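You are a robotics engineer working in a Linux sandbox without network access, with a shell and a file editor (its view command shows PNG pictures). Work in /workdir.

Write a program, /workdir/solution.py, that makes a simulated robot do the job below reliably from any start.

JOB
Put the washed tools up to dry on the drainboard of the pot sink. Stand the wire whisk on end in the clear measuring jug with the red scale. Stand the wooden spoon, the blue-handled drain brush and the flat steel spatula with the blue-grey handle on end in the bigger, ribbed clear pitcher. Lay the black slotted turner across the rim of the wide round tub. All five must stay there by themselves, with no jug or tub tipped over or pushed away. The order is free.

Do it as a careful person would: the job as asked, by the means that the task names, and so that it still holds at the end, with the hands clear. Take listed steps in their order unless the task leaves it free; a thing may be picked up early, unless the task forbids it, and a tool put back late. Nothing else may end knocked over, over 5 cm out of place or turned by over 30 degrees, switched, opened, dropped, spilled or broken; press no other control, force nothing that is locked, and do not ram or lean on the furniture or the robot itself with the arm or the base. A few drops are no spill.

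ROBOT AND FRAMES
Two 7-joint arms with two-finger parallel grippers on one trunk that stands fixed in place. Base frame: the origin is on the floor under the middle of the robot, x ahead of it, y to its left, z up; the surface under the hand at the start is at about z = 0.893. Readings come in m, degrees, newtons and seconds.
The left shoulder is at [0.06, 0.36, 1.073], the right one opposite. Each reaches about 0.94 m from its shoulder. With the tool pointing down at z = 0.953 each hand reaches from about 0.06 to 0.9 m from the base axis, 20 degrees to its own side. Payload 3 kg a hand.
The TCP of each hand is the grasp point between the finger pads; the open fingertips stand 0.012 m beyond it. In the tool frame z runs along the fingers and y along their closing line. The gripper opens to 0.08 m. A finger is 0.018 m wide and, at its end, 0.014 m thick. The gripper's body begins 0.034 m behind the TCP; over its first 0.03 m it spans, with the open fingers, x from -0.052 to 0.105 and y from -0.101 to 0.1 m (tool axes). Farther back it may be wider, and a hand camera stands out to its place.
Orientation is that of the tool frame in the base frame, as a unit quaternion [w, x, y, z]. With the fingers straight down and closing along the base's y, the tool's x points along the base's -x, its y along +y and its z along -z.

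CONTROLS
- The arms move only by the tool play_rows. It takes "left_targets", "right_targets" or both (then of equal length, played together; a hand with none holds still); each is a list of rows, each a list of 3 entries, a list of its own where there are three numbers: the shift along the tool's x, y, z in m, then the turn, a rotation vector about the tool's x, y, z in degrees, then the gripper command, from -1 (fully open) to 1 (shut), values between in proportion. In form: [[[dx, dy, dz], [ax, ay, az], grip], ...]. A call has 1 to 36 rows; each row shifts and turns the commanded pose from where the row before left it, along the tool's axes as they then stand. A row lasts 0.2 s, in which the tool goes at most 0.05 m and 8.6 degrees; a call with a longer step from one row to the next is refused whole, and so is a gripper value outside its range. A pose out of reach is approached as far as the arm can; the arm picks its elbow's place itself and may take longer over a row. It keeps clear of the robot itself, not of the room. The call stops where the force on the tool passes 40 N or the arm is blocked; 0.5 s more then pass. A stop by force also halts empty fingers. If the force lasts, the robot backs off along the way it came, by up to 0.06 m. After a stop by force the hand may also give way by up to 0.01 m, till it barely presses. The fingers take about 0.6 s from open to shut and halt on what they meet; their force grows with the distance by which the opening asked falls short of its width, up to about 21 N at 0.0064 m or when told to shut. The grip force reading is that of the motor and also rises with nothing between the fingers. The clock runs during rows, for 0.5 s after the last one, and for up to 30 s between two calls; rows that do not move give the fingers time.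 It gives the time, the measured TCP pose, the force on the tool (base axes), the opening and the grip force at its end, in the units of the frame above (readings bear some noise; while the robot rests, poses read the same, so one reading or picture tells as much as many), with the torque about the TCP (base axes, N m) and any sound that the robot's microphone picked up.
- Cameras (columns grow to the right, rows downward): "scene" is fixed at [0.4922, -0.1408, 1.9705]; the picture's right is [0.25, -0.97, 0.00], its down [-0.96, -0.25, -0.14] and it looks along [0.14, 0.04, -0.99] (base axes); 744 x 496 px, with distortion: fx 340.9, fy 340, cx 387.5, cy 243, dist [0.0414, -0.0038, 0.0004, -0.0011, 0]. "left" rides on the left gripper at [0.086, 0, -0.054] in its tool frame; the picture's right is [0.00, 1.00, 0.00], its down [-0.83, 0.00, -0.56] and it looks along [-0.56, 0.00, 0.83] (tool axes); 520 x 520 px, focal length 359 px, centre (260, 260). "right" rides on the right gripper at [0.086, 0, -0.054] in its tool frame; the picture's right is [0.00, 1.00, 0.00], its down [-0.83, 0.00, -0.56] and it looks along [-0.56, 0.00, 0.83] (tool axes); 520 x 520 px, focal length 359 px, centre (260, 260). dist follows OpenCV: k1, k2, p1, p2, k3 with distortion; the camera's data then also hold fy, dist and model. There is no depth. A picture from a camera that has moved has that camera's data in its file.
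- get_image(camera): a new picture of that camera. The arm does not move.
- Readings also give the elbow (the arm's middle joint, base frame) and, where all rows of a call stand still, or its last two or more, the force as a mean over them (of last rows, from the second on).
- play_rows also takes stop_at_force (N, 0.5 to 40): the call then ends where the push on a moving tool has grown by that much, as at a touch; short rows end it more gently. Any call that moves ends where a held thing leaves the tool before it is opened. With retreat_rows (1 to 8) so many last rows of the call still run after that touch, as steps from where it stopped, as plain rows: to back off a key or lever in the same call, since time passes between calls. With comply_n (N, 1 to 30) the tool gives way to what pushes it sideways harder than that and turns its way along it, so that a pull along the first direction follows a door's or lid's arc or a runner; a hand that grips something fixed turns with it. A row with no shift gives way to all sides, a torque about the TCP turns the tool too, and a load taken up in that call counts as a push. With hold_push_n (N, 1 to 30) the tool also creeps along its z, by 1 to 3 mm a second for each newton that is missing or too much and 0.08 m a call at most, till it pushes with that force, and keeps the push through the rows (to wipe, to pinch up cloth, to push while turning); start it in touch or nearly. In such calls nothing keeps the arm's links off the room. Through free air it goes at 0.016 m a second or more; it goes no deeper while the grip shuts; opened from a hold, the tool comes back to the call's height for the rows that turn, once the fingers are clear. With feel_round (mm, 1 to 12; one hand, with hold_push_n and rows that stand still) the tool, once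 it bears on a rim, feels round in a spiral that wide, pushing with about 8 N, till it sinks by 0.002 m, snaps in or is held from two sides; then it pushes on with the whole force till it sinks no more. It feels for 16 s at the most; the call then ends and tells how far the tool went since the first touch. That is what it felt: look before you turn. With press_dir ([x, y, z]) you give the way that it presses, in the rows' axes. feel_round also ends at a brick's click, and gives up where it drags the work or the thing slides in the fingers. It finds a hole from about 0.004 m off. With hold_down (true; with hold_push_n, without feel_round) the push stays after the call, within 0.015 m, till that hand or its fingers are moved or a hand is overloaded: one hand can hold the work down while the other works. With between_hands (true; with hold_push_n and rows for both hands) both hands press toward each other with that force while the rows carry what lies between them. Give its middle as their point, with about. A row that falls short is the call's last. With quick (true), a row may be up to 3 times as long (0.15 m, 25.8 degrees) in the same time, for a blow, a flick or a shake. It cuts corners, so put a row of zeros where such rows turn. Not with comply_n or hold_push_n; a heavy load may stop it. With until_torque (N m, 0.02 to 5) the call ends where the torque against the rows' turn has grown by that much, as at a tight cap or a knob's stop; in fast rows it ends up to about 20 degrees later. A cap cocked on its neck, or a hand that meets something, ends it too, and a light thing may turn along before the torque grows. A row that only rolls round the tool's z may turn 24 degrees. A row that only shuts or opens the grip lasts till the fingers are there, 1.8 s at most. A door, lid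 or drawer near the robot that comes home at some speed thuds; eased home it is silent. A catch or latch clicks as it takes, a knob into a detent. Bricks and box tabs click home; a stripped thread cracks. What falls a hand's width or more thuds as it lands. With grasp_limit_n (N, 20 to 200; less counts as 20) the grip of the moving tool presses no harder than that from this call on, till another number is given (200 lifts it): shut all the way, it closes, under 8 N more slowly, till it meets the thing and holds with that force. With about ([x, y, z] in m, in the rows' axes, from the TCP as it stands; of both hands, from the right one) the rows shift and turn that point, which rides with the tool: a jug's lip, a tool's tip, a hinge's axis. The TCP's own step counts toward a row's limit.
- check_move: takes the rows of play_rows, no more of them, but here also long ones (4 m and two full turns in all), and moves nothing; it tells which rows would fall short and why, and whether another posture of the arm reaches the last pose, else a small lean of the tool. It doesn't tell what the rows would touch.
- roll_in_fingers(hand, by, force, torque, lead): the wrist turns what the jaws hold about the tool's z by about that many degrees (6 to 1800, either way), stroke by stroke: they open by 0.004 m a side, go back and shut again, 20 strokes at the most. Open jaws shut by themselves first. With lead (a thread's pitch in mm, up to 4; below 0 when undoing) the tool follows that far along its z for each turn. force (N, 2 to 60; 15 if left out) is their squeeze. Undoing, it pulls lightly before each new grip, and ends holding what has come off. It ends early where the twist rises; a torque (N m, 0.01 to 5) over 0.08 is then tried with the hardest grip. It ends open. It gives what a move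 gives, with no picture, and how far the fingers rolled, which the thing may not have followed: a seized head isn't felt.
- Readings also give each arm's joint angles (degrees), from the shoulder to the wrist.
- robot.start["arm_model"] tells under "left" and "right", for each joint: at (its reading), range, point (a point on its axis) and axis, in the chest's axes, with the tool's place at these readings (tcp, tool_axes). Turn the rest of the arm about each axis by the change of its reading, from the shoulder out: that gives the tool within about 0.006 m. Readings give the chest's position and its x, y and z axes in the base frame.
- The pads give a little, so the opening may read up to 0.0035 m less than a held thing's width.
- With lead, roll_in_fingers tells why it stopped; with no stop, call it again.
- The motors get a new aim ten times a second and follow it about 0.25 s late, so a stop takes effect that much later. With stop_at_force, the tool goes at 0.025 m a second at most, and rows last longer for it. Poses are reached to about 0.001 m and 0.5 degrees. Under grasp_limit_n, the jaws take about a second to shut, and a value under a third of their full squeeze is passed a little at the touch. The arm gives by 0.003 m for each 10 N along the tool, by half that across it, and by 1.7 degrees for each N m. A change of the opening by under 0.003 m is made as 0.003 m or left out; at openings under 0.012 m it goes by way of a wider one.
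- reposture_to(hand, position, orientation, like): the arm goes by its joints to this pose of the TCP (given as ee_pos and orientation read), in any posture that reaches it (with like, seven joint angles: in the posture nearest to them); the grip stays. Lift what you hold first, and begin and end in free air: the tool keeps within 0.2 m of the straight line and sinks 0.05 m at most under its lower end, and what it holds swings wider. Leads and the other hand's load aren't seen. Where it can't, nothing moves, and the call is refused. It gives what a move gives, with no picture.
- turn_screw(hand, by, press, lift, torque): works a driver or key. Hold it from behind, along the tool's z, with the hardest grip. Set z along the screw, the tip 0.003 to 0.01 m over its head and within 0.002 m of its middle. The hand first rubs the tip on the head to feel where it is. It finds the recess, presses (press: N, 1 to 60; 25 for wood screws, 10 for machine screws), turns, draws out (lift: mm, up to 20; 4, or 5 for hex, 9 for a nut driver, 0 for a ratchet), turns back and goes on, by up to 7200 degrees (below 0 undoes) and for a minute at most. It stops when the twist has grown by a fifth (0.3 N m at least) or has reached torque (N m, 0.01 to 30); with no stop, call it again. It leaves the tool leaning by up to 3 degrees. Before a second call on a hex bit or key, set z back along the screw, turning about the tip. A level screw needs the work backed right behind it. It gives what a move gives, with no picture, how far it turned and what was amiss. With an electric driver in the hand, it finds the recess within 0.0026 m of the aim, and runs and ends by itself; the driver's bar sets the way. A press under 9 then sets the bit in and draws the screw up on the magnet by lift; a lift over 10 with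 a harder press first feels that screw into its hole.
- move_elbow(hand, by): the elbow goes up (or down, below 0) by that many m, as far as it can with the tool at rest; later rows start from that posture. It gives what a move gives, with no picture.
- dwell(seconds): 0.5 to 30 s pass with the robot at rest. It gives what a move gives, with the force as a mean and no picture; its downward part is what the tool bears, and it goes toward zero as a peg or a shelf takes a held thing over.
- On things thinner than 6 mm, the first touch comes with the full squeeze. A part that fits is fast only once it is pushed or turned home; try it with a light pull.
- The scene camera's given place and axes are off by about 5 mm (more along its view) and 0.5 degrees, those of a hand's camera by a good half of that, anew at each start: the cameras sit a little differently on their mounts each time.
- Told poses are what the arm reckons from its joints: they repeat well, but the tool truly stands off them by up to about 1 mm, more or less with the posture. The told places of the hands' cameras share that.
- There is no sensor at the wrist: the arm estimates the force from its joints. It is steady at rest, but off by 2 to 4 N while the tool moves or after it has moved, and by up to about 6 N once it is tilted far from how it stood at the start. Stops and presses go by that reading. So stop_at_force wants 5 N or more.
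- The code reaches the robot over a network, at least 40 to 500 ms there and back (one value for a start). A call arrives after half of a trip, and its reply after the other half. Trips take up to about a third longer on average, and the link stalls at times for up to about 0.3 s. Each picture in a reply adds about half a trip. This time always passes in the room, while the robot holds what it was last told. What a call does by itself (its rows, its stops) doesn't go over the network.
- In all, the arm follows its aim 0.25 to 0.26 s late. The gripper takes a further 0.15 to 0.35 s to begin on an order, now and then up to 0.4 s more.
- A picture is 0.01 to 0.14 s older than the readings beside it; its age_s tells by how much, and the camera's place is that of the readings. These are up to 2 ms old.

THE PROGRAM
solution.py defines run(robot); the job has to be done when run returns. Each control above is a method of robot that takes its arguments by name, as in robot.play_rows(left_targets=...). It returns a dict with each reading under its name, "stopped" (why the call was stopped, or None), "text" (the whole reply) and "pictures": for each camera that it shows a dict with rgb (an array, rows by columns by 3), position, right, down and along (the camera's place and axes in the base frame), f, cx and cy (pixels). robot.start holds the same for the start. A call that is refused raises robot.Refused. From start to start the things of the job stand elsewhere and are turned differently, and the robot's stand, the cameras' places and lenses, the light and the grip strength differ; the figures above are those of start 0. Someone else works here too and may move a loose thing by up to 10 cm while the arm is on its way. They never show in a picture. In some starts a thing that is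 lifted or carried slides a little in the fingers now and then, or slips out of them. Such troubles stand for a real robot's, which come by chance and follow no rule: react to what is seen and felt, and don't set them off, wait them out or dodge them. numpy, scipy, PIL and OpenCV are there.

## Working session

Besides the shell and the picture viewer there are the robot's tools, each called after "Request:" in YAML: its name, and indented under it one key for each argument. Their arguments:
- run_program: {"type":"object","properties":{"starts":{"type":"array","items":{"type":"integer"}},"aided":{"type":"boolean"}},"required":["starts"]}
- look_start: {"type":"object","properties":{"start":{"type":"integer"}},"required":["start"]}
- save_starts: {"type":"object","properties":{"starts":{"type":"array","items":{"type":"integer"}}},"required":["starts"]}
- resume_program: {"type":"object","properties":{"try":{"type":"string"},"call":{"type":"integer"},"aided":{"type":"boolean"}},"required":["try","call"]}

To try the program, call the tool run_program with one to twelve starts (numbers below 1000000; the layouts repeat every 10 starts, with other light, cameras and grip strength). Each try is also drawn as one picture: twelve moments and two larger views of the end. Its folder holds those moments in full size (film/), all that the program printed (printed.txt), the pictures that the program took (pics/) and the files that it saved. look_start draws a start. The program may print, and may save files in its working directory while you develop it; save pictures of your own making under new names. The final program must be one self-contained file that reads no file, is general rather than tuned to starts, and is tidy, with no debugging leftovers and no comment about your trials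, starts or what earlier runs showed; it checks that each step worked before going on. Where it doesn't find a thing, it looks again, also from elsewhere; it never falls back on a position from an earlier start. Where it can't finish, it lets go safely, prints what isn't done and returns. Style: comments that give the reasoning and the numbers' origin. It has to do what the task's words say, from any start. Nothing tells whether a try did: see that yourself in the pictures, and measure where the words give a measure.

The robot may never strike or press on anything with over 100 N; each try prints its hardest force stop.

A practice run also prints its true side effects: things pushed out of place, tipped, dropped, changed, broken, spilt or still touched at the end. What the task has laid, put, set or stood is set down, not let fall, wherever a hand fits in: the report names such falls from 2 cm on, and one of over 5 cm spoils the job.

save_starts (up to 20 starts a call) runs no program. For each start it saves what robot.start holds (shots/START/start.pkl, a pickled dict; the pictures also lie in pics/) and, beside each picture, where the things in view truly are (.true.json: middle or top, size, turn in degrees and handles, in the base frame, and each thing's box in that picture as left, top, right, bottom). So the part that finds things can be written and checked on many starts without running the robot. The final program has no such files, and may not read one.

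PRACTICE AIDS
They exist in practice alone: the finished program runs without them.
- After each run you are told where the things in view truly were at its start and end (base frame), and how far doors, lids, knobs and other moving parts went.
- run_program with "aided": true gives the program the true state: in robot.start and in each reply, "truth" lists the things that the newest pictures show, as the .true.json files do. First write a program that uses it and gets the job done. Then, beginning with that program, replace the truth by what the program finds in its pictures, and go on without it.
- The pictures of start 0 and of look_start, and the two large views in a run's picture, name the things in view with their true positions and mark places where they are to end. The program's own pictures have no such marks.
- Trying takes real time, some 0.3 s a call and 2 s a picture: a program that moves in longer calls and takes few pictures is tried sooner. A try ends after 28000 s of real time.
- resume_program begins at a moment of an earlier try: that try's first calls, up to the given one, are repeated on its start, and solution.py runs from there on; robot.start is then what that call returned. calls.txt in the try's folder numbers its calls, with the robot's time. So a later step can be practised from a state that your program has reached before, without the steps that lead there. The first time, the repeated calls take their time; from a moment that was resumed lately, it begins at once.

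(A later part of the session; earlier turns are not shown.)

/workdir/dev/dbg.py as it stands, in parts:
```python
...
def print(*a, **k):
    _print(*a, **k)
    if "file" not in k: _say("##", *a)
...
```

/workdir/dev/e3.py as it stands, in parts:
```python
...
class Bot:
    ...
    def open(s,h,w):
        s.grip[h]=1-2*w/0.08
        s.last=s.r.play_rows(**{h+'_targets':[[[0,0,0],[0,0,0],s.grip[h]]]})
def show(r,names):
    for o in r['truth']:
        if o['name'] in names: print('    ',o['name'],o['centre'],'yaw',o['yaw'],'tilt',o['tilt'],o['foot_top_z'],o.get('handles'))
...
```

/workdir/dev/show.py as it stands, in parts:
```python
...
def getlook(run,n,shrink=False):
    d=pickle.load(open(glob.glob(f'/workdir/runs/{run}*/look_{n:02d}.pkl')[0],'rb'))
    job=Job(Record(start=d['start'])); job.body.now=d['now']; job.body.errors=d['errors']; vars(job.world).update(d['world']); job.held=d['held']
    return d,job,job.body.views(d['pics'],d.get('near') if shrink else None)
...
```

```bash
cd /workdir && cat runs/008_start40/log.txt | cut -c1-210
```

```text
-- look 1 t=6.9 cpu=1
  tub 0.54 at [0.83  0.102 0.031] err [-0.  2.]
  jug 0.79 at [ 0.703 -0.3   90.254] err [ 3. -1.]
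  pitcher 0.67 at [  0.861  -0.262 356.282] err [ 1. -1.]
  brush 0.80 [0.8, 0.05] put=False c [0.519 0.091 0.908] lean 90 to -180 err [-1.  1.  0.]
  spoon 0.82 [0.82, 0.06] put=False c [0.481 0.166 0.9  ] lean 91 to 6 err [-0.  0. -1.]
  spatula 0.70 [0.7, 0.04] put=False c [ 0.569 -0.009  0.898] lean 89 to 0 err [2. 1. 0.]
  turner 0.70 [0.7, 0.27] put=False c [ 0.52  -0.12   0.903] lean 90 to 180 err [ 0. -0.  0.]
  whisk 0.61 [0.61, 0.19] put=False c [ 0.48  -0.262  0.913] lean 94 to -179 err [-0. -2. -7.]
  tub 0.54 at [0.83  0.101 0.572] err [-0.  1.]
  jug 0.79 at [ 0.703 -0.301 90.177] err [ 3. -2.]
  pitcher 0.66 at [  0.861  -0.262 355.901] err [ 1. -1.]
  brush 0.80 [0.8, 0.05] put=False c [0.519 0.091 0.908] lean 90 to -180 err [-1.  1.  0.]
  spoon 0.82 [0.82, 0.06] put=False c [0.481 0.166 0.9  ] lean 91 to 6 err [ 0. -0. -1.]
  spatula 0.70 [0.7, 0.05] put=False c [ 0.569 -0.01   0.898] lean 89 to 0 err [2. 0. 0.]
  turner 0.70 [0.7, 0.27] put=False c [ 0.52  -0.121  0.903] lean 90 to 180 err [-0. -1.  0.]
  whisk 0.61 [0.61, 0.19] put=False c [ 0.48  -0.262  0.913] lean 94 to -179 err [-0. -2. -7.]
## Taking the turner with the left hand.
  plan left aside=False total 0.9 grasp 0.0 open 0.048 held [-62.      0.      3.193] cost 0.3
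-- look 2 t=35.5 cpu=19
  tub 0.57 stay 0.57 at [ 0.826  0.096 -1.341] err [-4. -4.]
  jug 0.87 stay 0.86 at [ 0.703 -0.301 90.499] err [ 3. -2.]
  pitcher 0.72 stay 0.69 at [  0.862  -0.261 352.055] err [ 2. -0.]
  turner 0.66 stay 0.65 [0.66, 0.27] put=False c [ 0.521 -0.12   0.903] lean 90 to 180 err [1. 0. 0.]
-- look 3 t=52.4 cpu=21
  held turner 0.48  put= c [0.83  0.101 1.075] lean 92 to 131 err [0. 1. 6.] swivel 2.5 held [-62.178   0.001  -0.704] open 0.0192
  tub 0.56 stay 0.52 at [0.826 0.096 1.095] err [-4. -4.]
  jug 0.87 stay 0.87 at [ 0.703 -0.3   90.016] err [ 3. -1.]
  pitcher 0.68 stay 0.65 at [  0.863  -0.261 352.485] err [ 3. -0.]
  carry cost 0.7
-- look 4 t=57.0 cpu=22
  held turner 0.46  put= c [0.829 0.101 1.066] lean 86 to 130 err [-1. -0.  1.] swivel -1.5 held [-61.647  -0.      3.548] open 0.0192
-- look 5 t=59.8 cpu=22
  held turner 0.45  put= c [0.83  0.101 1.066] lean 86 to 130 err [-0.  0.  1.] swivel -1.5 held [-61.65  -0.     3.44] open 0.0192
  tub 0.55 stay 0.51 at [ 0.826  0.095 -0.327] err [-4. -5.]
  jug 0.87 stay 0.86 at [ 0.703 -0.301 90.096] err [ 3. -2.]
  pitcher 0.68 stay 0.65 at [  0.863  -0.261 352.354] err [ 3. -0.]
  carry cost 0.5
-- look 6 t=64.4 cpu=23
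  held turner 0.50  put= c [0.83  0.1   1.077] lean 93 to 130 err [-1.  0.  7.] swivel 2.0 held [-61.65   -0.     -1.684] open 0.0192
-- look 7 t=67.0 cpu=24
  held turner 0.50  put= c [0.83  0.1   1.076] lean 93 to 130 err [-1.  1.  7.] swivel 1.5 held [-61.653  -0.     -2.036] open 0.0192
  tub 0.56 stay 0.52 at [ 0.826  0.096 -1.063] err [-4. -4.]
  jug 0.86 stay 0.85 at [ 0.703 -0.301 89.941] err [ 3. -2.]
  pitcher 0.69 stay 0.66 at [  0.863  -0.261 352.605] err [ 3. -0.]
  carry cost 0.2
-- look 8 t=71.6 cpu=25
  held turner 0.45  put= c [0.831 0.101 1.066] lean 87 to 130 err [-1.  1.  2.] swivel -2.0 held [-61.521  -0.      1.983] open 0.0192
## Hitch with the turner: it does not keep still
-- look 9 t=82.8 cpu=26
  tub 0.46 at [ 0.829  0.101 -0.174] err [-1.  1.]
  jug 0.80 at [ 0.703 -0.3   90.   ] err [ 3. -1.]
  pitcher 0.67 at [  0.861  -0.262 353.005] err [ 1. -1.]
  brush 0.80 [0.8, 0.05] put=False c [0.519 0.09  0.908] lean 90 to -180 err [-1.  0.  0.]
  spoon 0.82 [0.82, 0.08] put=False c [0.481 0.166 0.9  ] lean 91 to 6 err [-0. -0. -1.]
  spatula 0.70 [0.7, 0.08] put=False c [ 0.569 -0.01   0.898] lean 89 to 0 err [2. 0. 0.]
  turner 0.62 [0.31, 0.62] put=True c [0.829 0.105 1.011] lean 90 to 130 err [-1.  4.  3.]
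  whisk 0.61 [0.61, 0.19] put=False c [ 0.479 -0.262  0.913] lean 94 to -179 err [-1. -2. -7.]
## Taking the brush with the right hand.
  plan right aside=False total 2.7 grasp 0.0 open 0.058 held [-80.  -0.  -0.] cost 2.2 head 22 tow 7 ang 6 tip 0 foot [28.  4.] gap 9
-- look 10 t=97.9 cpu=32
  tub 0.59 stay 0.58 at [0.83  0.101 1.358] err [0. 1.]
  jug 0.74 stay 0.74 at [ 0.703 -0.299 90.189] err [ 3. -0.]
  pitcher 0.71 stay 0.68 at [  0.859  -0.262 356.125] err [-1. -1.]
  brush 0.61 stay 0.02 [0.61, 0.06] put=False c [0.493 0.048 0.908] lean 90 to -176 err [-2.  1.  0.]
## Something has been moved; planning anew.
-- look 11 t=106.8 cpu=34
  tub 0.59 stay 0.58 at [0.83  0.101 2.504] err [0. 1.]
  jug 0.75 stay 0.75 at [ 0.703 -0.3   90.143] err [ 3. -1.]
  pitcher 0.70 stay 0.67 at [  0.859  -0.262 356.33 ] err [-1. -1.]
  brush 0.64 stay 0.64 [0.64, 0.06] put=False c [0.494 0.048 0.908] lean 90 to -177 err [-1.  1.  0.]
## Hitch with the brush: it slipped out of the fingers
-- look 12 t=126.2 cpu=36
  tub 0.56 at [ 0.829  0.101 -0.086] err [-1.  1.]
  jug 0.80 at [ 0.703 -0.3   90.284] err [ 3. -1.]
  pitcher 0.66 at [  0.863  -0.261 352.226] err [ 3. -0.]
  brush 0.74 [0.74, 0.05] put=False c [0.486 0.045 0.908] lean 90 to -175 err [-1.  1.  0.]
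  spoon 0.82 [0.82, 0.07] put=False c [0.481 0.166 0.9  ] lean 91 to 6 err [-0. -0. -1.]
  spatula 0.72 [0.72, 0.08] put=False c [ 0.569 -0.009  0.898] lean 89 to 0 err [2. 1. 0.]
  turner 0.62 [0.31, 0.62] put=True c [0.829 0.105 1.011] lean 90 to 130 err [-1.  4.  3.]
  whisk 0.61 [0.61, 0.2] put=False c [ 0.479 -0.262  0.913] lean 94 to -179 err [-1. -2. -7.]
## Taking the brush with the right hand.
  plan right aside=False total 3.6 grasp 0.4 open 0.058 held [-80.     -0.      4.862] cost 2.6 head 37 tow 7 ang 7 tip 0 foot [28.  4.] gap 9
-- look 13 t=140.8 cpu=42
  tub 0.59 stay 0.58 at [0.83  0.101 1.036] err [0. 1.]
  jug 0.76 stay 0.75 at [ 0.703 -0.3   90.209] err [ 3. -1.]
  pitcher 0.70 stay 0.67 at [  0.859  -0.262 355.888] err [-1. -1.]
  brush 0.64 stay 0.64 [0.64, 0.06] put=False c [0.486 0.044 0.908] lean 90 to -175 err [-1.  0.  0.]
-- look 14 t=162.4 cpu=43
  held brush 0.53  put= c [ 0.788 -0.334  1.249] lean 1 to -85 err [ 1. -0.  1.] swivel -0.5 held [-79.495   0.001   5.388] open 0.0293
  tub 0.59 stay 0.59 at [0.83  0.101 3.819] err [0. 1.]
  jug 0.78 stay 0.78 at [ 0.703 -0.299 90.196] err [3. 0.]
  pitcher 0.71 stay 0.69 at [  0.859  -0.262 356.037] err [-1. -1.]
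  carry cost 2.4 head 22 tow 7 ang 6 tip -15 foot [28.  4.] gap 9
-- look 15 t=169.5 cpu=45
  held brush 0.43  put= c [ 0.857 -0.271  1.249] lean 15 to -157 err [ 0. -1.  2.] swivel -0.6 held [-78.773   0.005   5.72 ] open 0.0293
  tub 0.59 stay 0.58 at [ 0.83   0.101 -0.185] err [0. 1.]
  jug 0.57 stay 0.55 at [ 0.702 -0.298 89.58 ] err [2. 1.]
  pitcher 0.57 stay 0.53 at [  0.863  -0.259 102.31 ] err [3. 2.]
  touch 0.0007758274266052023
-- look 16 t=207.7 cpu=46
  tub 0.57 at [0.829 0.101 1.219] err [-1.  1.]
  jug 0.81 at [ 0.703 -0.3   89.996] err [ 3. -1.]
  pitcher 0.65 at [  0.86   -0.262 354.382] err [-0. -1.]
  brush 0.54 [0.15, 0.54, 0.18] put=True c [ 0.887 -0.256  1.058] lean 0 to -58 err [ 1. -0.  1.]
  spoon 0.82 [0.82, 0.21] put=False c [0.481 0.166 0.9  ] lean 91 to 6 err [-0.  0. -1.]
  spatula 0.70 [0.7, 0.21] put=False c [ 0.569 -0.01   0.898] lean 89 to 0 err [2. 0. 0.]
  turner 0.62 [0.31, 0.62] put=True c [0.829 0.105 1.011] lean 90 to 130 err [-1.  4.  3.]
  whisk 0.61 [0.61, 0.2] put=False c [ 0.479 -0.262  0.913] lean 94 to -179 err [-1. -2. -7.]
## Taking the spoon with the right hand.
  plan right aside=False total 6.5 grasp 0.7 open 0.041 held [-92.      0.     10.922] cost 5.6 head -23 tow 67 ang 13 tip 0 foot [ 0. 20.] gap 9
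-- look 17 t=224.4 cpu=53
  tub 0.59 stay 0.57 at [ 0.831  0.101 -0.301] err [1. 1.]
  jug 0.69 stay 0.69 at [ 0.702 -0.299 89.769] err [ 2. -0.]
  pitcher 0.60 stay 0.58 at [  0.865  -0.262 352.357] err [ 5. -1.]
  spoon 0.68 stay 0.68 [0.68, 0.09] put=False c [0.48  0.166 0.9  ] lean 91 to 6 err [-1. -0. -1.]
-- look 18 t=240.6 cpu=54
  held spoon 0.54  put= c [ 0.742 -0.193  1.239] lean 0 to -55 err [ 3. -2. -0.] swivel -0.0 held [-92.304   0.     12.881] open 0.0115
  tub 0.60 stay 0.60 at [0.83  0.101 3.702] err [0. 1.]
  jug 0.73 stay 0.72 at [ 0.704 -0.302 89.63 ] err [ 4. -3.]
  pitcher 0.74 stay 0.71 at [  0.86   -0.262 357.773] err [-0. -1.]
  carry cost 5.1 head -23 tow 67 ang 13 tip 0 foot [ 0. 20.] gap 9
-- look 19 t=246.7 cpu=56
  held spoon 0.46  put= c [ 0.872 -0.247  1.241] lean 5 to 157 err [15. -7. -0.] swivel -4.9 held [-91.416   0.     26.057] open 0.0115
-- look 20 t=250.0 cpu=56
  held spoon 0.55  put= c [ 0.74  -0.191  1.24 ] lean 0 to -28 err [ 2. -3. -1.] swivel 0.0 held [-91.967   0.     12.826] open 0.0115
  tub 0.59 stay 0.59 at [0.83  0.101 2.197] err [0. 1.]
  jug 0.74 stay 0.74 at [ 0.703 -0.301 89.816] err [ 3. -2.]
  pitcher 0.71 stay 0.69 at [  0.859  -0.262 357.403] err [-1. -1.]
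  carry cost 5.1 head -23 tow 67 ang 13 tip 0 foot [ 0. 20.] gap 9
-- look 21 t=256.0 cpu=58
  held spoon 0.46  put= c [ 0.869 -0.246  1.241] lean 4 to 160 err [12. -6.  0.] swivel -3.8 held [-91.875   0.     22.842] open 0.0115
-- look 22 t=259.3 cpu=59
  held spoon 0.56  put= c [ 0.74  -0.191  1.239] lean 0 to 6 err [ 3. -2. -1.] swivel 0.2 held [-92.222   0.     13.295] open 0.0115
  tub 0.59 stay 0.59 at [0.83  0.101 2.826] err [0. 1.]
  jug 0.72 stay 0.72 at [ 0.703 -0.3   89.51 ] err [ 3. -1.]
  pitcher 0.73 stay 0.70 at [  0.859  -0.262 357.623] err [-1. -1.]
  carry cost 5.1 head -23 tow 67 ang 13 tip 0 foot [ 0. 20.] gap 9
-- look 23 t=265.4 cpu=60
  held spoon 0.47  put= c [ 0.87  -0.248  1.241] lean 5 to 154 err [15. -7.  0.] swivel -5.1 held [-91.857   0.     26.207] open 0.0115
## Hitch with the spoon: it does not keep still
-- look 24 t=277.5 cpu=61
  tub 0.57 at [ 0.829  0.101 -2.4  ] err [-1.  1.]
  jug 0.79 at [ 0.703 -0.3   89.229] err [ 3. -1.]
  pitcher 0.69 at [  0.863  -0.262 353.833] err [ 3. -0.]
  brush 0.54 [0.15, 0.54, 0.16] put=True c [ 0.887 -0.257  1.058] lean 0 to -48 err [1. 0. 1.]
  spoon 0.73 [0.73, 0.22] put=False c [ 0.804 -0.36   0.9  ] lean 91 to -68 err [0. 0. 0.]
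  spatula 0.70 [0.7, 0.22] put=False c [ 0.569 -0.01   0.898] lean 89 to 0 err [2. 0. 0.]
  turner 0.61 [0.31, 0.61] put=True c [0.829 0.105 1.011] lean 90 to 130 err [-1.  4.  3.]
  whisk 0.61 [0.61, 0.2] put=False c [ 0.479 -0.262  0.913] lean 94 to -179 err [-1. -2. -7.]
## Taking the spatula with the right hand.
  plan right aside=False total 6.3 grasp 0.0 open 0.054 held [-66.      0.      7.276] cost 6.0 head -38 tow 67 ang 13 tip 0 foot [ 4. 20.] gap 8
-- look 25 t=299.2 cpu=72
  tub 0.60 stay 0.59 at [ 0.83   0.101 -1.281] err [-0.  1.]
  jug 0.66 stay 0.65 at [ 0.702 -0.299 89.242] err [ 2. -0.]
  pitcher 0.70 stay 0.66 at [  0.859  -0.263 358.067] err [-1. -1.]
  spatula 0.62 stay 0.61 [0.62, 0.08] put=False c [ 0.568 -0.01   0.898] lean 89 to 0 err [ 1. -0.  0.]
-- look 26 t=314.8 cpu=74
  held spatula 0.63  put= c [ 0.763 -0.16   1.254] lean 2 to -41 err [ -1.   0. -12.] swivel 2.1 held [-78.88    0.007   5.82 ] open 0.0257
  tub 0.52 stay 0.45 at [ 0.828  0.107 -1.938] err [-2.  7.]
  jug 0.69 stay 0.69 at [ 0.703 -0.303 89.928] err [ 3. -4.]
  pitcher 0.69 stay 0.66 at [  0.859  -0.263 358.43 ] err [-1. -1.]
  carry cost 5.6 head -38 tow 67 ang 13 tip 0 foot [ 4. 20.] gap 8
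-- look 27 t=320.5 cpu=75
  held spatula 0.67  put= c [ 0.866 -0.242  1.268] lean 1 to -54 err [ -1.   0. -11.] swivel 2.9 held [-78.55    0.007   4.721] open 0.0257
  tub 0.59 stay 0.59 at [ 0.831  0.101 -5.495] err [1. 1.]
  jug 0.64 stay 0.62 at [ 0.702 -0.302 88.992] err [ 2. -3.]
  pitcher 0.54 stay 0.39 at [  0.859  -0.268 272.532] err [-1. -6.]
-- look 28 t=325.5 cpu=77
  held spatula 0.63  put= c [ 0.767 -0.164  1.259] lean 1 to 140 err [  1.  -1. -16.] swivel 1.0 held [-86.267   0.011   7.28 ] open 0.0257
  tub 0.52 stay 0.45 at [ 0.828  0.107 -2.258] err [-2.  7.]
  jug 0.69 stay 0.69 at [ 0.703 -0.301 89.306] err [ 3. -2.]
  pitcher 0.74 stay 0.62 at [ 0.858 -0.264 -0.771] err [-2. -2.]
  carry cost 4.4 head -38 tow 67 ang 13 tip 0 foot [12. 16.] gap 8
-- look 29 t=331.9 cpu=79
  held spatula 0.70  put= c [ 0.868 -0.25   1.268] lean 3 to -37 err [ -1.   1. -14.] swivel 3.8 held [-85.3     0.011   4.249] open 0.0257
-- look 30 t=335.2 cpu=80
  held spatula 0.64  put= c [ 0.77  -0.172  1.267] lean 0 to -29 err [  2.  -2. -15.] swivel 1.5 held [-85.485   0.011   7.661] open 0.0257
  tub 0.53 stay 0.45 at [ 0.828  0.107 -4.142] err [-2.  7.]
  jug 0.67 stay 0.66 at [ 0.703 -0.3   88.875] err [ 3. -1.]
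  pitcher 0.70 stay 0.59 at [ 0.858 -0.264 -0.534] err [-2. -2.]
  carry cost 4.4 head -23 tow 67 ang 13 tip 0 foot [12. 16.] gap 8
-- look 31 t=342.1 cpu=81
  held spatula 0.77  put= c [ 0.869 -0.251  1.266] lean 2 to -30 err [  0.  -1. -15.] swivel 3.2 held [-85.413   0.011   6.003] open 0.0257
  tub 0.59 stay 0.58 at [ 0.83   0.101 -2.67 ] err [0. 1.]
  jug 0.50 stay 0.47 at [ 0.704 -0.304 89.005] err [ 4. -5.]
  pitcher 0.55 stay 0.52 at [  0.856  -0.265 357.129] err [-4. -3.]
  touch 0.03555212987099288
## Hitch with the spatula: it met something on the way down
-- look 32 t=366.7 cpu=82
  tub 0.46 at [ 0.831  0.1   -2.781] err [1. 0.]
  jug 0.80 at [ 0.703 -0.3   89.973] err [ 3. -1.]
  pitcher 0.75 at [  0.86   -0.264 358.29 ] err [-0. -2.]
  brush 0.54 [0.11, 0.54, 0.18] put=True c [ 0.893 -0.259  1.058] lean 0 to -84 err [1. 1. 1.]
  spoon 0.73 [0.73, 0.2] put=False c [ 0.804 -0.359  0.9  ] lean 91 to -68 err [0. 1. 0.]
  spatula 0.18 [0.18, 0.18, 0.16] put=False c [ 0.38  -0.449  0.898] lean 89 to 80 err [-127.  -48. -505.]
  turner 0.56 [0.31, 0.56] put=True c [0.828 0.106 1.011] lean 90 to 130 err [-2.  5.  3.]
  whisk 0.43 [0.43, 0.22, 0.42] put=False c [ 0.479 -0.262  0.913] lean 94 to -179 err [-1. -2. -7.]
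## Looking again from elsewhere for: spatula
-- look 33 t=378.7 cpu=89
-- look 34 t=384.6 cpu=89
  tub 0.41 at [0.83  0.101 0.504] err [0. 1.]
  jug 0.70 at [ 0.703 -0.301 90.323] err [ 3. -2.]
  pitcher 0.69 at [  0.863  -0.262 355.383] err [ 3. -0.]
  brush 0.61 [0.09, 0.61] put=True c [ 0.893 -0.259  1.057] lean 0 to 178 err [1. 1. 0.]
  spoon 0.64 [0.64, 0.19] put=False c [ 0.805 -0.36   0.9  ] lean 91 to -68 err [1. 0. 0.]
  spatula 0.13 [0.12, 0.13, 0.1] put=True c [ 0.896 -0.247  1.08 ] lean 1 to -101 err [ 388.  153. -322.]
  turner 0.46 [0.24, 0.46, 0.44] put=True c [0.827 0.107 1.011] lean 90 to 130 err [-3.  6.  3.]
  whisk 0.43 [0.43, 0.16, 0.32] put=False c [ 0.478 -0.262  0.913] lean 94 to -179 err [-2. -2. -7.]
## Looking again from elsewhere for: spatula
```

View /workdir/runs/008_start40/film.png

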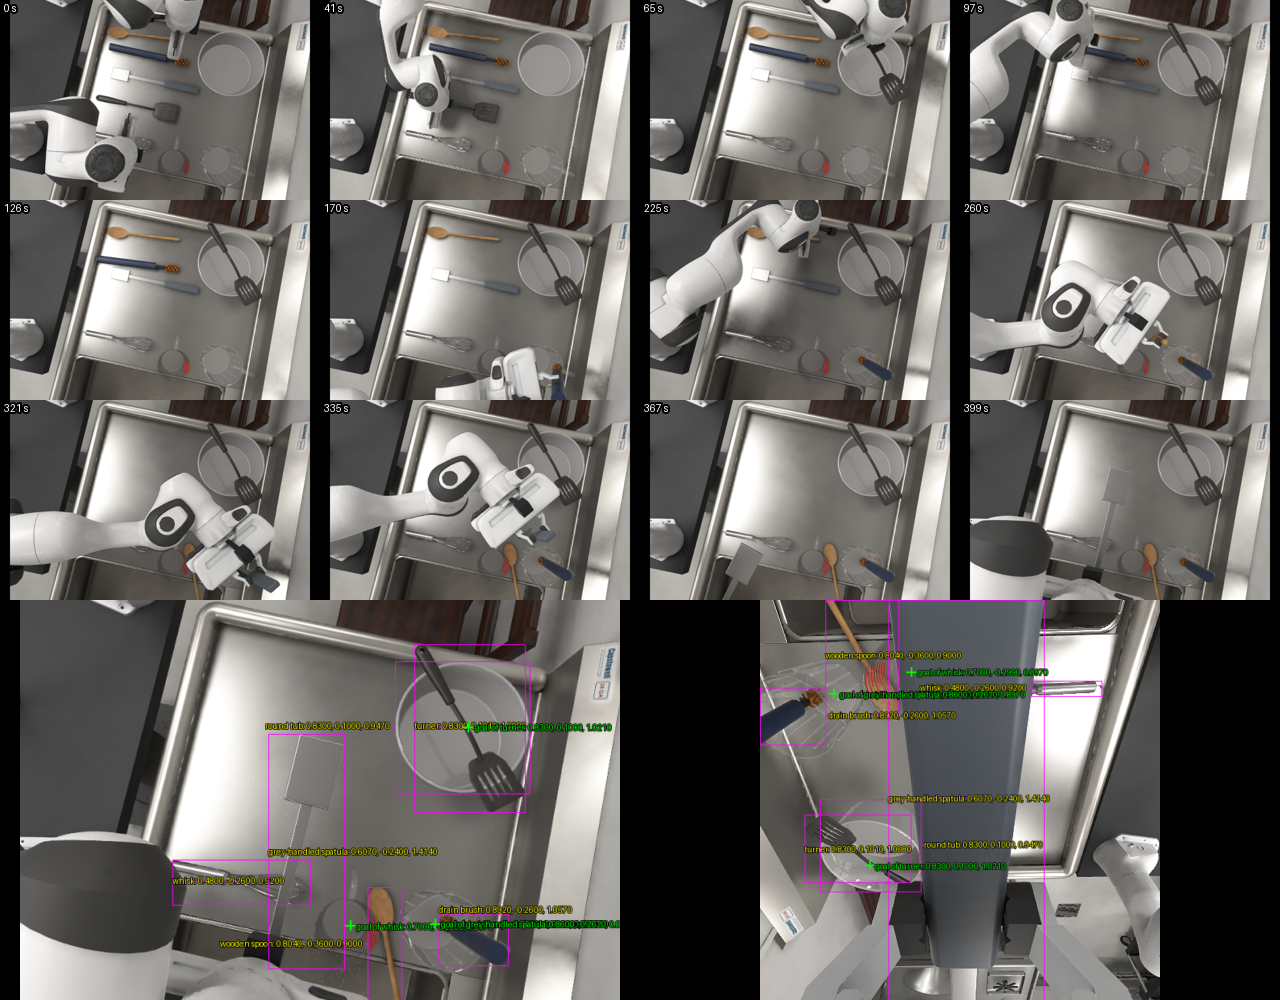

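```bash
cd /workdir && cat dev/show.py dev/off.py dev/tr.py; python3 dev/show.py 008_start40:18 008_start40:19 008_start40:27
```

```text
exec(open('/workdir/dev/off.py').read())
def getlook(run,n,shrink=False):
    d=pickle.load(open(glob.glob(f'/workdir/runs/{run}*/look_{n:02d}.pkl')[0],'rb'))
    job=Job(Record(start=d['start'])); job.body.now=d['now']; job.body.errors=d['errors']; vars(job.world).update(d['world']); job.held=d['held']
    return d,job,job.body.views(d['pics'],d.get('near') if shrink else None)
def draw(v,world,extra=(),layer=None):
    im=v.pic['rgb'][...,::-1].copy()
    if layer: im=cv2.cvtColor((v.maps[layer]*255).astype(np.uint8),cv2.COLOR_GRAY2BGR)
    im[v.free==0]=(im[v.free==0]*0.6+np.array([0,50,0])).astype(np.uint8)
    for n,(c,A) in [*world.tools.items(),*extra]:
        t=TOOLS[n]; ac=unit(np.cross(A[:,0],c-v.place)); s,w,th=t.outline.T; h=np.hypot(w*(ac@A[:,1]),th*(ac@A[:,2]))
        for k in (-1,1):
            for u in v.project(c+s[:,None]*A[:,0]+k*h[:,None]*ac):
                if abs(u).max()<2000: cv2.circle(im,(int(round(u[0])),int(round(u[1]))),1,(0,0,255),-1)
    for n,p in world.vessels.items():
        V=VESSELS[n]
        for r,z in ((V.rim,V.height),(V.base,0.004)):
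            for u in v.project(at_height(p[:2],BOARD)+ring(r,z,np.arange(0,360,20.))):
                if abs(u).max()<2000: cv2.circle(im,(int(round(u[0])),int(round(u[1]))),1,(255,255,0),-1)
    return cv2.copyMakeBorder(im,0,520-im.shape[0],0,0,0)
if __name__=='__main__' and 'show.py' in sys.argv[0]:
    rows=[]
    for a in sys.argv[1:]:
        run,n,*layer=a.split(':'); d,job,V=getlook(run,int(n)); extra=[]
        if job.held is not None:
            h=[h for h in HANDS if d['now'][h+'_gripper_force']>5]
            nm=[n for n in ORDER if n not in job.world.tools]
            if h and nm: extra=[(nm[0],out_of_hand(job.body.pose(h[0]),job.held))]
        rows.append(np.hstack([draw(v,job.world,extra,*layer) for v in V]))
    cv2.imwrite('/tmp/m.png',np.vstack(rows))
import sys,pickle,json,time,glob,os
def load(*fs): exec(compile(''.join(open('/workdir/dev/'+f).read() for f in fs),'/tmp/all.py','exec'),globals()); open('/tmp/all.py','w').write(''.join(open('/workdir/dev/'+f).read() for f in fs))
load(*[f for f in ('p_geom.py','p_arm.py','p_see.py','p_plan.py','p_job.py','tr.py') if os.path.exists('/workdir/dev/'+f)])
np.set_printoptions(linewidth=200,suppress=True,precision=3)
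def homes():
    for f in sorted(glob.glob('/workdir/runs/00[56]_*/look_home.pkl')):
        d=pickle.load(open(f,'rb')); s=int(f.split('start')[1].split('/')[0])
        T=true_state(json.load(open(f'/workdir/shots/{s%10}/pics/000_scene.true.json'))['things']); T.update(true_state(d['truth']))
        yield s,d,T
def world_of(T):
    w=World(); w.corner=T['spatula'][:2]+(-0.265,0.260)
    for n in VESSELS: w.vessels[n]=T[n]
    for n,t in TOOLS.items():
        c,A=t.lying(T[n][None,:2],T[n][None,2],np.zeros((1,2))); w.tools[n]=(c[0],A[0])
    return w
NAMES={'whisk':'whisk','spoon':'wooden spoon','brush':'drain brush','spatula':'grey-handled spatula','turner':'turner'}
def true_state(t):
    T={o['name']:o for o in t}; out={}
    for n,a in (('jug','measure sink'),('pitcher','pitcher sink')):
        if a in T: out[n]=np.array([*T[a]['top'][:2],T[a]['yaw']])
    if 'round tub' in T: out['tub']=np.array([*T['round tub']['centre'][:2],0])
    for n,m in NAMES.items():
        if m in T:
            o=T[m]; out[n]=np.array([*o['centre'][:2],o['yaw']+(90 if n=='brush' else 180 if n=='spatula' else 0)])
    return out
```

View /tmp/m.png

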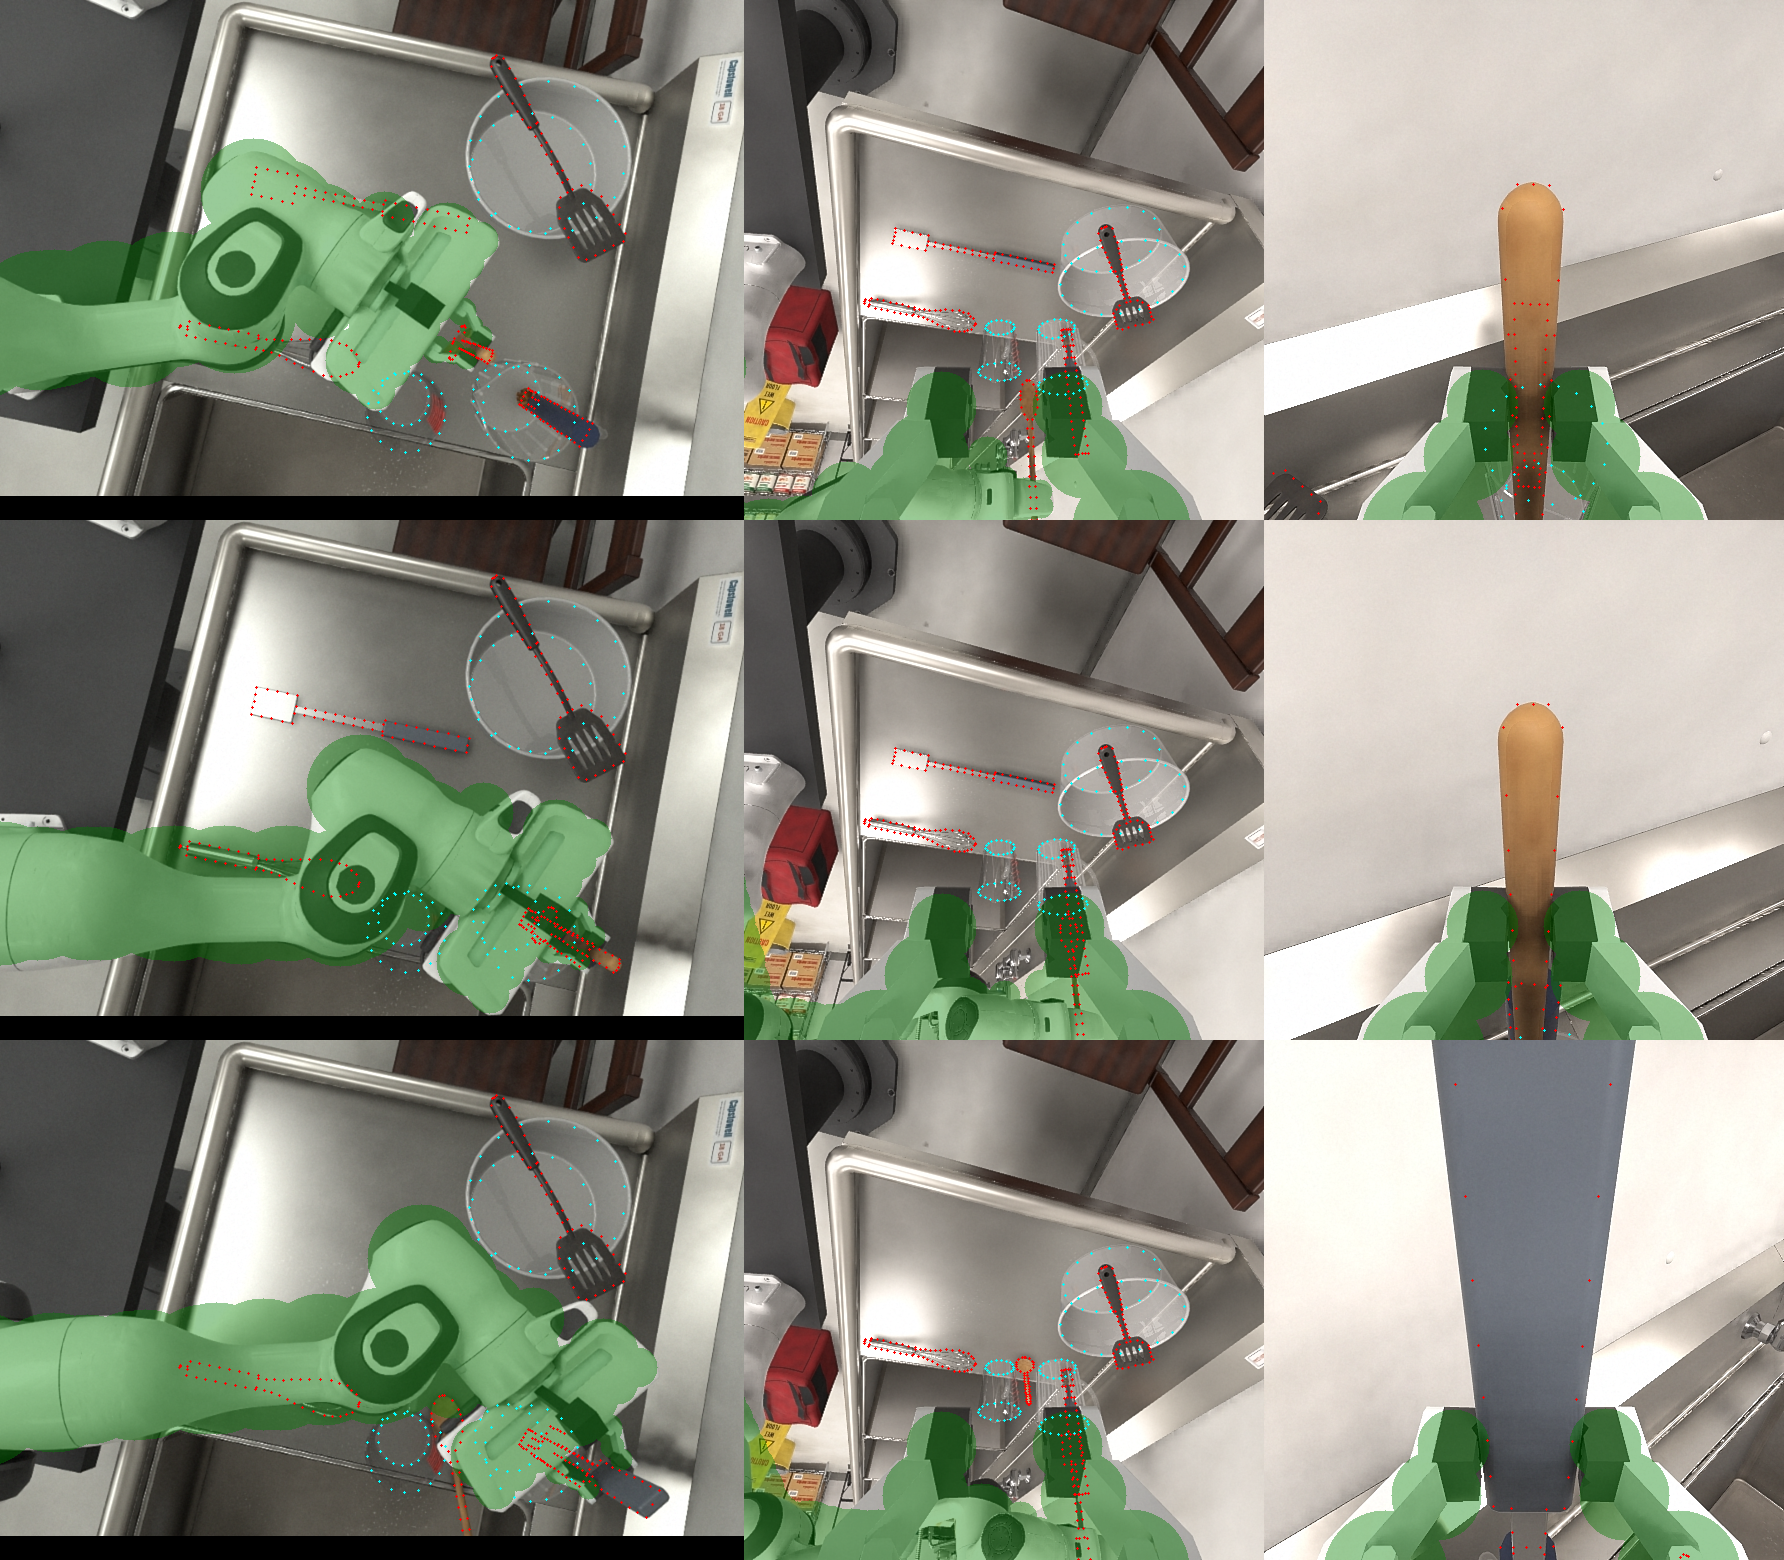

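```bash
cd /workdir && cat runs/008_start41/log.txt | grep -v -E "^  (tub|jug) " | cut -c1-190; tail -12 runs/008_start41/calls.txt | cut -c1-250
```

```text
-- look 1 t=6.5 cpu=1
  pitcher 0.64 at [  0.768  -0.011 272.406] err [-2. -1.]
  brush 0.72 [0.72, 0.05] put=False c [0.413 0.191 0.908] lean 90 to -180 err [-7.  1.  0.]
  spoon 0.76 [0.76, 0.08] put=False c [0.375 0.281 0.9  ] lean 91 to -175 err [-3.  2. -1.]
  spatula 0.66 [0.66, 0.06] put=False c [0.464 0.09  0.898] lean 89 to 0 err [-3. -0.  0.]
  turner 0.69 [0.69, 0.22] put=False c [ 0.415 -0.02   0.903] lean 90 to 180 err [-5.  0.  0.]
  whisk 0.60 [0.6, 0.17] put=False c [ 0.394 -0.139  0.913] lean 94 to -7 err [ 1.  1. -7.]
  pitcher 0.64 at [  0.77   -0.011 272.016] err [-0. -1.]
  brush 0.72 [0.72, 0.05] put=False c [0.413 0.19  0.908] lean 90 to -180 err [-7.  0.  0.]
  spoon 0.77 [0.77, 0.07] put=False c [0.375 0.28  0.9  ] lean 91 to -175 err [-3.  1. -1.]
  spatula 0.66 [0.66, 0.06] put=False c [0.464 0.089 0.898] lean 89 to 0 err [-3. -1.  0.]
  turner 0.69 [0.69, 0.23] put=False c [ 0.416 -0.021  0.903] lean 90 to 180 err [-4. -1.  0.]
  whisk 0.60 [0.6, 0.17] put=False c [ 0.395 -0.141  0.913] lean 94 to -7 err [ 2. -1. -7.]
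## Taking the turner with the left hand.
  plan left aside=False total 0.5 grasp 0.0 open 0.048 held [62.    -0.     3.191] cost 0.2
-- look 2 t=34.7 cpu=20
  pitcher 0.68 stay 0.67 at [  0.77   -0.012 271.888] err [-0. -2.]
  turner 0.57 stay 0.56 [0.57, 0.26] put=False c [ 0.417 -0.019  0.903] lean 90 to 180 err [-3.  1.  0.]
-- look 3 t=49.8 cpu=22
  held turner 0.51  put= c [0.727 0.198 1.067] lean 89 to -111 err [-1. -4. -6.] swivel 1.0 held [60.512 -0.001 10.674] open 0.0199
  pitcher 0.64 stay 0.64 at [  0.769  -0.013 272.328] err [-1. -3.]
  carry cost 0.0
-- look 4 t=54.0 cpu=23
  held turner 0.54  put= c [0.726 0.201 1.071] lean 90 to -110 err [-2. -5. -8.] swivel 1.4 held [59.866 -0.002 11.135] open 0.0199
  pitcher 0.65 stay 0.65 at [  0.769  -0.014 272.603] err [-1. -4.]
  touch -0.007816953458349207
-- look 5 t=74.6 cpu=24
  pitcher 0.63 at [  0.77   -0.011 271.535] err [-0. -1.]
  brush 0.72 [0.72, 0.05] put=False c [0.414 0.19  0.908] lean 90 to -180 err [-6.  0.  0.]
  spoon 0.77 [0.77, 0.06] put=False c [0.375 0.28  0.9  ] lean 91 to -175 err [-3.  1. -1.]
  spatula 0.66 [0.66, 0.06] put=False c [0.464 0.089 0.898] lean 89 to 0 err [-3. -1.  0.]
  turner 0.68 [0.4, 0.68] put=True c [0.724 0.201 1.011] lean 90 to -109 err [-4. -6.  2.]
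  whisk 0.59 [0.59, 0.17] put=False c [ 0.394 -0.14   0.913] lean 94 to -7 err [ 1. -0. -7.]
## Taking the brush with the left hand.
  plan left aside=False total 3.6 grasp 0.0 open 0.058 held [-80.  -0.  -0.] cost 1.8 head 26 tow 26 ang 6 tip 0 foot [24. 16.] gap 8
-- look 6 t=88.6 cpu=31
  pitcher 0.68 stay 0.67 at [  0.769  -0.012 272.607] err [-1. -2.]
  brush 0.62 stay 0.60 [0.62, 0.06] put=False c [0.417 0.191 0.908] lean 90 to 180 err [-3.  1.  0.]
-- look 7 t=110.0 cpu=32
  held brush 0.57  put= c [ 0.678 -0.053  1.244] lean 1 to 35 err [-1. -1. -0.] swivel 0.6 held [-85.538  -0.009   0.06 ] open 0.0293
  pitcher 0.64 stay 0.63 at [  0.77   -0.013 271.161] err [ 0. -3.]
  carry cost 0.9 head 26 tow 26 ang 6 tip 0 foot [24. 16.] gap 8
-- look 8 t=115.8 cpu=34
  held brush 0.45  put= c [0.794 0.005 1.248] lean 0 to -147 err [-1. -2. -2.] swivel 0.4 held [-88.512  -0.014   0.278] open 0.0293
  pitcher 0.53 stay 0.50 at [  0.769  -0.01  266.638] err [-1. -0.]
  touch -0.003507750441098745
-- look 9 t=143.7 cpu=35
  pitcher 0.66 at [  0.767  -0.014 270.105] err [-3. -4.]
  brush 0.59 [0.13, 0.59] put=True c [0.806 0.013 1.056] lean 7 to 24 err [-3. -0. -2.]
  spoon 0.76 [0.76, 0.14] put=False c [0.375 0.28  0.9  ] lean 91 to -175 err [-3.  1. -1.]
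  spatula 0.66 [0.66, 0.11] put=False c [0.464 0.089 0.898] lean 89 to 0 err [-3. -1.  0.]
  turner 0.67 [0.4, 0.67] put=True c [0.724 0.201 1.011] lean 90 to -109 err [-4. -6.  2.]
  whisk 0.60 [0.6, 0.18] put=False c [ 0.394 -0.141  0.913] lean 94 to -7 err [ 1. -1. -7.]
## Taking the spoon with the right hand.
  plan right aside=False total 7.3 grasp 1.2 open 0.032 held [-105.      -0.      10.599] cost 4.4 head 71 tow -4 ang 14 tip 0 foot [16. -8.] gap 9
-- look 10 t=162.0 cpu=41
  pitcher 0.69 stay 0.69 at [  0.765  -0.013 269.878] err [-5. -3.]
  spoon 0.79 stay 0.76 [0.79, 0.1] put=False c [0.378 0.279 0.9  ] lean 91 to -175 err [ 0.  0. -1.]
## Hitch with the spoon: the arm fell short
-- look 11 t=180.2 cpu=43
  pitcher 0.67 at [  0.767  -0.014 269.756] err [-3. -4.]
  brush 0.54 [0.13, 0.54, 0.21] put=True c [0.807 0.012 1.056] lean 7 to 18 err [-2. -1. -2.]
  spoon 0.76 [0.76, 0.13] put=False c [0.376 0.28  0.9  ] lean 91 to -175 err [-2.  1. -1.]
  spatula 0.66 [0.66, 0.1] put=False c [0.464 0.089 0.898] lean 89 to 0 err [-3. -1.  0.]
  turner 0.67 [0.39, 0.67] put=True c [0.724 0.201 1.011] lean 90 to -109 err [-4. -6.  2.]
  whisk 0.61 [0.61, 0.18] put=False c [ 0.394 -0.141  0.913] lean 94 to -7 err [ 1. -1. -7.]
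## Taking the spoon with the right hand.
  plan right aside=False total 6.2 grasp 0.7 open 0.041 held [-92.     -0.     10.922] cost 4.4 head 71 tow -4 ang 14 tip 0 foot [16. -8.] gap 9
-- look 12 t=196.7 cpu=49
  pitcher 0.71 stay 0.70 at [  0.764  -0.013 270.095] err [-6. -3.]
  spoon 0.78 stay 0.77 [0.78, 0.1] put=False c [0.376 0.279 0.9  ] lean 91 to -175 err [-2.  0. -1.]
-- look 13 t=219.2 cpu=50
  held spoon 0.65  put= c [ 0.739 -0.147  1.237] lean 1 to 49 err [ 0. -1. -0.] swivel 0.9 held [-93.845  -0.006   9.204] open 0.0113
  pitcher 0.72 stay 0.72 at [  0.765  -0.012 269.74 ] err [-5. -2.]
  carry cost 4.1 head 56 tow -19 ang 13 tip 0 foot [16. -8.] gap 9
-- look 14 t=225.3 cpu=52
  held spoon 0.58  put= c [ 0.784 -0.022  1.239] lean 1 to -128 err [ 1. -2. -1.] swivel 0.4 held [-94.971  -0.01   10.115] open 0.0113
  pitcher 0.70 stay 0.68 at [  0.764  -0.013 269.734] err [-6. -3.]
  touch -0.0022006355587107507
92 223.4 s play_rows
93 225.3 s play_rows
94 225.4 s get_image
95 225.7 s get_image
96 226.0 s get_image
97 234.7 s play_rows
98 238.1 s play_rows
99 240.2 s play_rows
100 241.4 s play_rows
101 243.5 s play_rows
102 245.5 s play_rows
103 251.2 s play_rows
```

```bash
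cd /workdir && cat > /tmp/a.py <<'E'
exec(open('/workdir/dev/show.py').read())
ims=[]
for run,n,h in [('008_start40',2,'left'),('008_start40',3,'left'),('008_start41',3,'left'),('008_start40',13,'right'),('008_start40',14,'right'),('008_start41',7,'left'),('008_start40',17,'right'),('008_start40',25,'right'),('008_start40',26,'right')]:
    d,job,V=getlook(run,n); ims.append(d['pics'][h]['rgb'][...,::-1])
cv2.imwrite('/tmp/m.png',np.vstack([np.hstack(ims[k:k+3]) for k in (0,3,6)]))
for o in d['truth']: print(o)
E
python3 /tmp/a.py
```

```text
{'name': 'whisk', 'centre': [0.48, -0.26, 0.92], 'size': [0.289, 0.056, 0.053], 'yaw': 0.0, 'tilt': 0, 'foot_top_z': [0.893, 0.946], 'handles': [[0.4, -0.262, 0.907]]}
{'name': 'measure sink', 'top': [0.7, -0.299, 0.897], 'size': [0.059, 0.059], 'yaw': 93.0}
{'name': 'wooden spoon', 'centre': [0.804, -0.36, 0.9], 'size': [0.299, 0.048, 0.016], 'yaw': 112.0, 'tilt': 13, 'foot_top_z': [0.884, 0.915], 'handles': [[0.826, -0.415, 0.897]]}
{'name': 'pitcher sink', 'top': [0.86, -0.262, 0.897], 'size': [0.08, 0.08], 'yaw': -4.0}
{'name': 'drain brush', 'centre': [0.886, -0.257, 1.057], 'size': [0.03, 0.32, 0.03], 'yaw': 102.0, 'tilt': 90, 'foot_top_z': [0.897, 1.217]}
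{'name': 'grey-handled spatula', 'centre': [0.764, -0.16, 1.266], 'size': [0.012, 0.048, 0.355], 'yaw': -38.0, 'tilt': 0, 'foot_top_z': [1.089, 1.444], 'handles': [[0.763, -0.16, 1.389]]}
{'name': 'turner', 'centre': [0.83, 0.101, 1.008], 'size': [0.327, 0.077, 0.019], 'yaw': -50.0, 'tilt': 1, 'foot_top_z': [0.997, 1.02], 'handles': [[0.762, 0.182, 1.009]]}
{'name': 'round tub', 'centre': [0.83, 0.1, 0.947], 'size': [0.236, 0.23, 0.108], 'yaw': -90.0, 'tilt': 0, 'foot_top_z': [0.893, 1.001]}
{'name': 'measuring jug', 'centre': [0.699, -0.274, 0.961], 'size': [0.163, 0.112, 0.135], 'yaw': 93.0, 'tilt': 0, 'foot_top_z': [0.893, 1.028]}
{'name': 'pitcher', 'centre': [0.892, -0.265, 0.977], 'size': [0.192, 0.128, 0.167], 'yaw': -4.0, 'tilt': 0, 'foot_top_z': [0.893, 1.06]}
```

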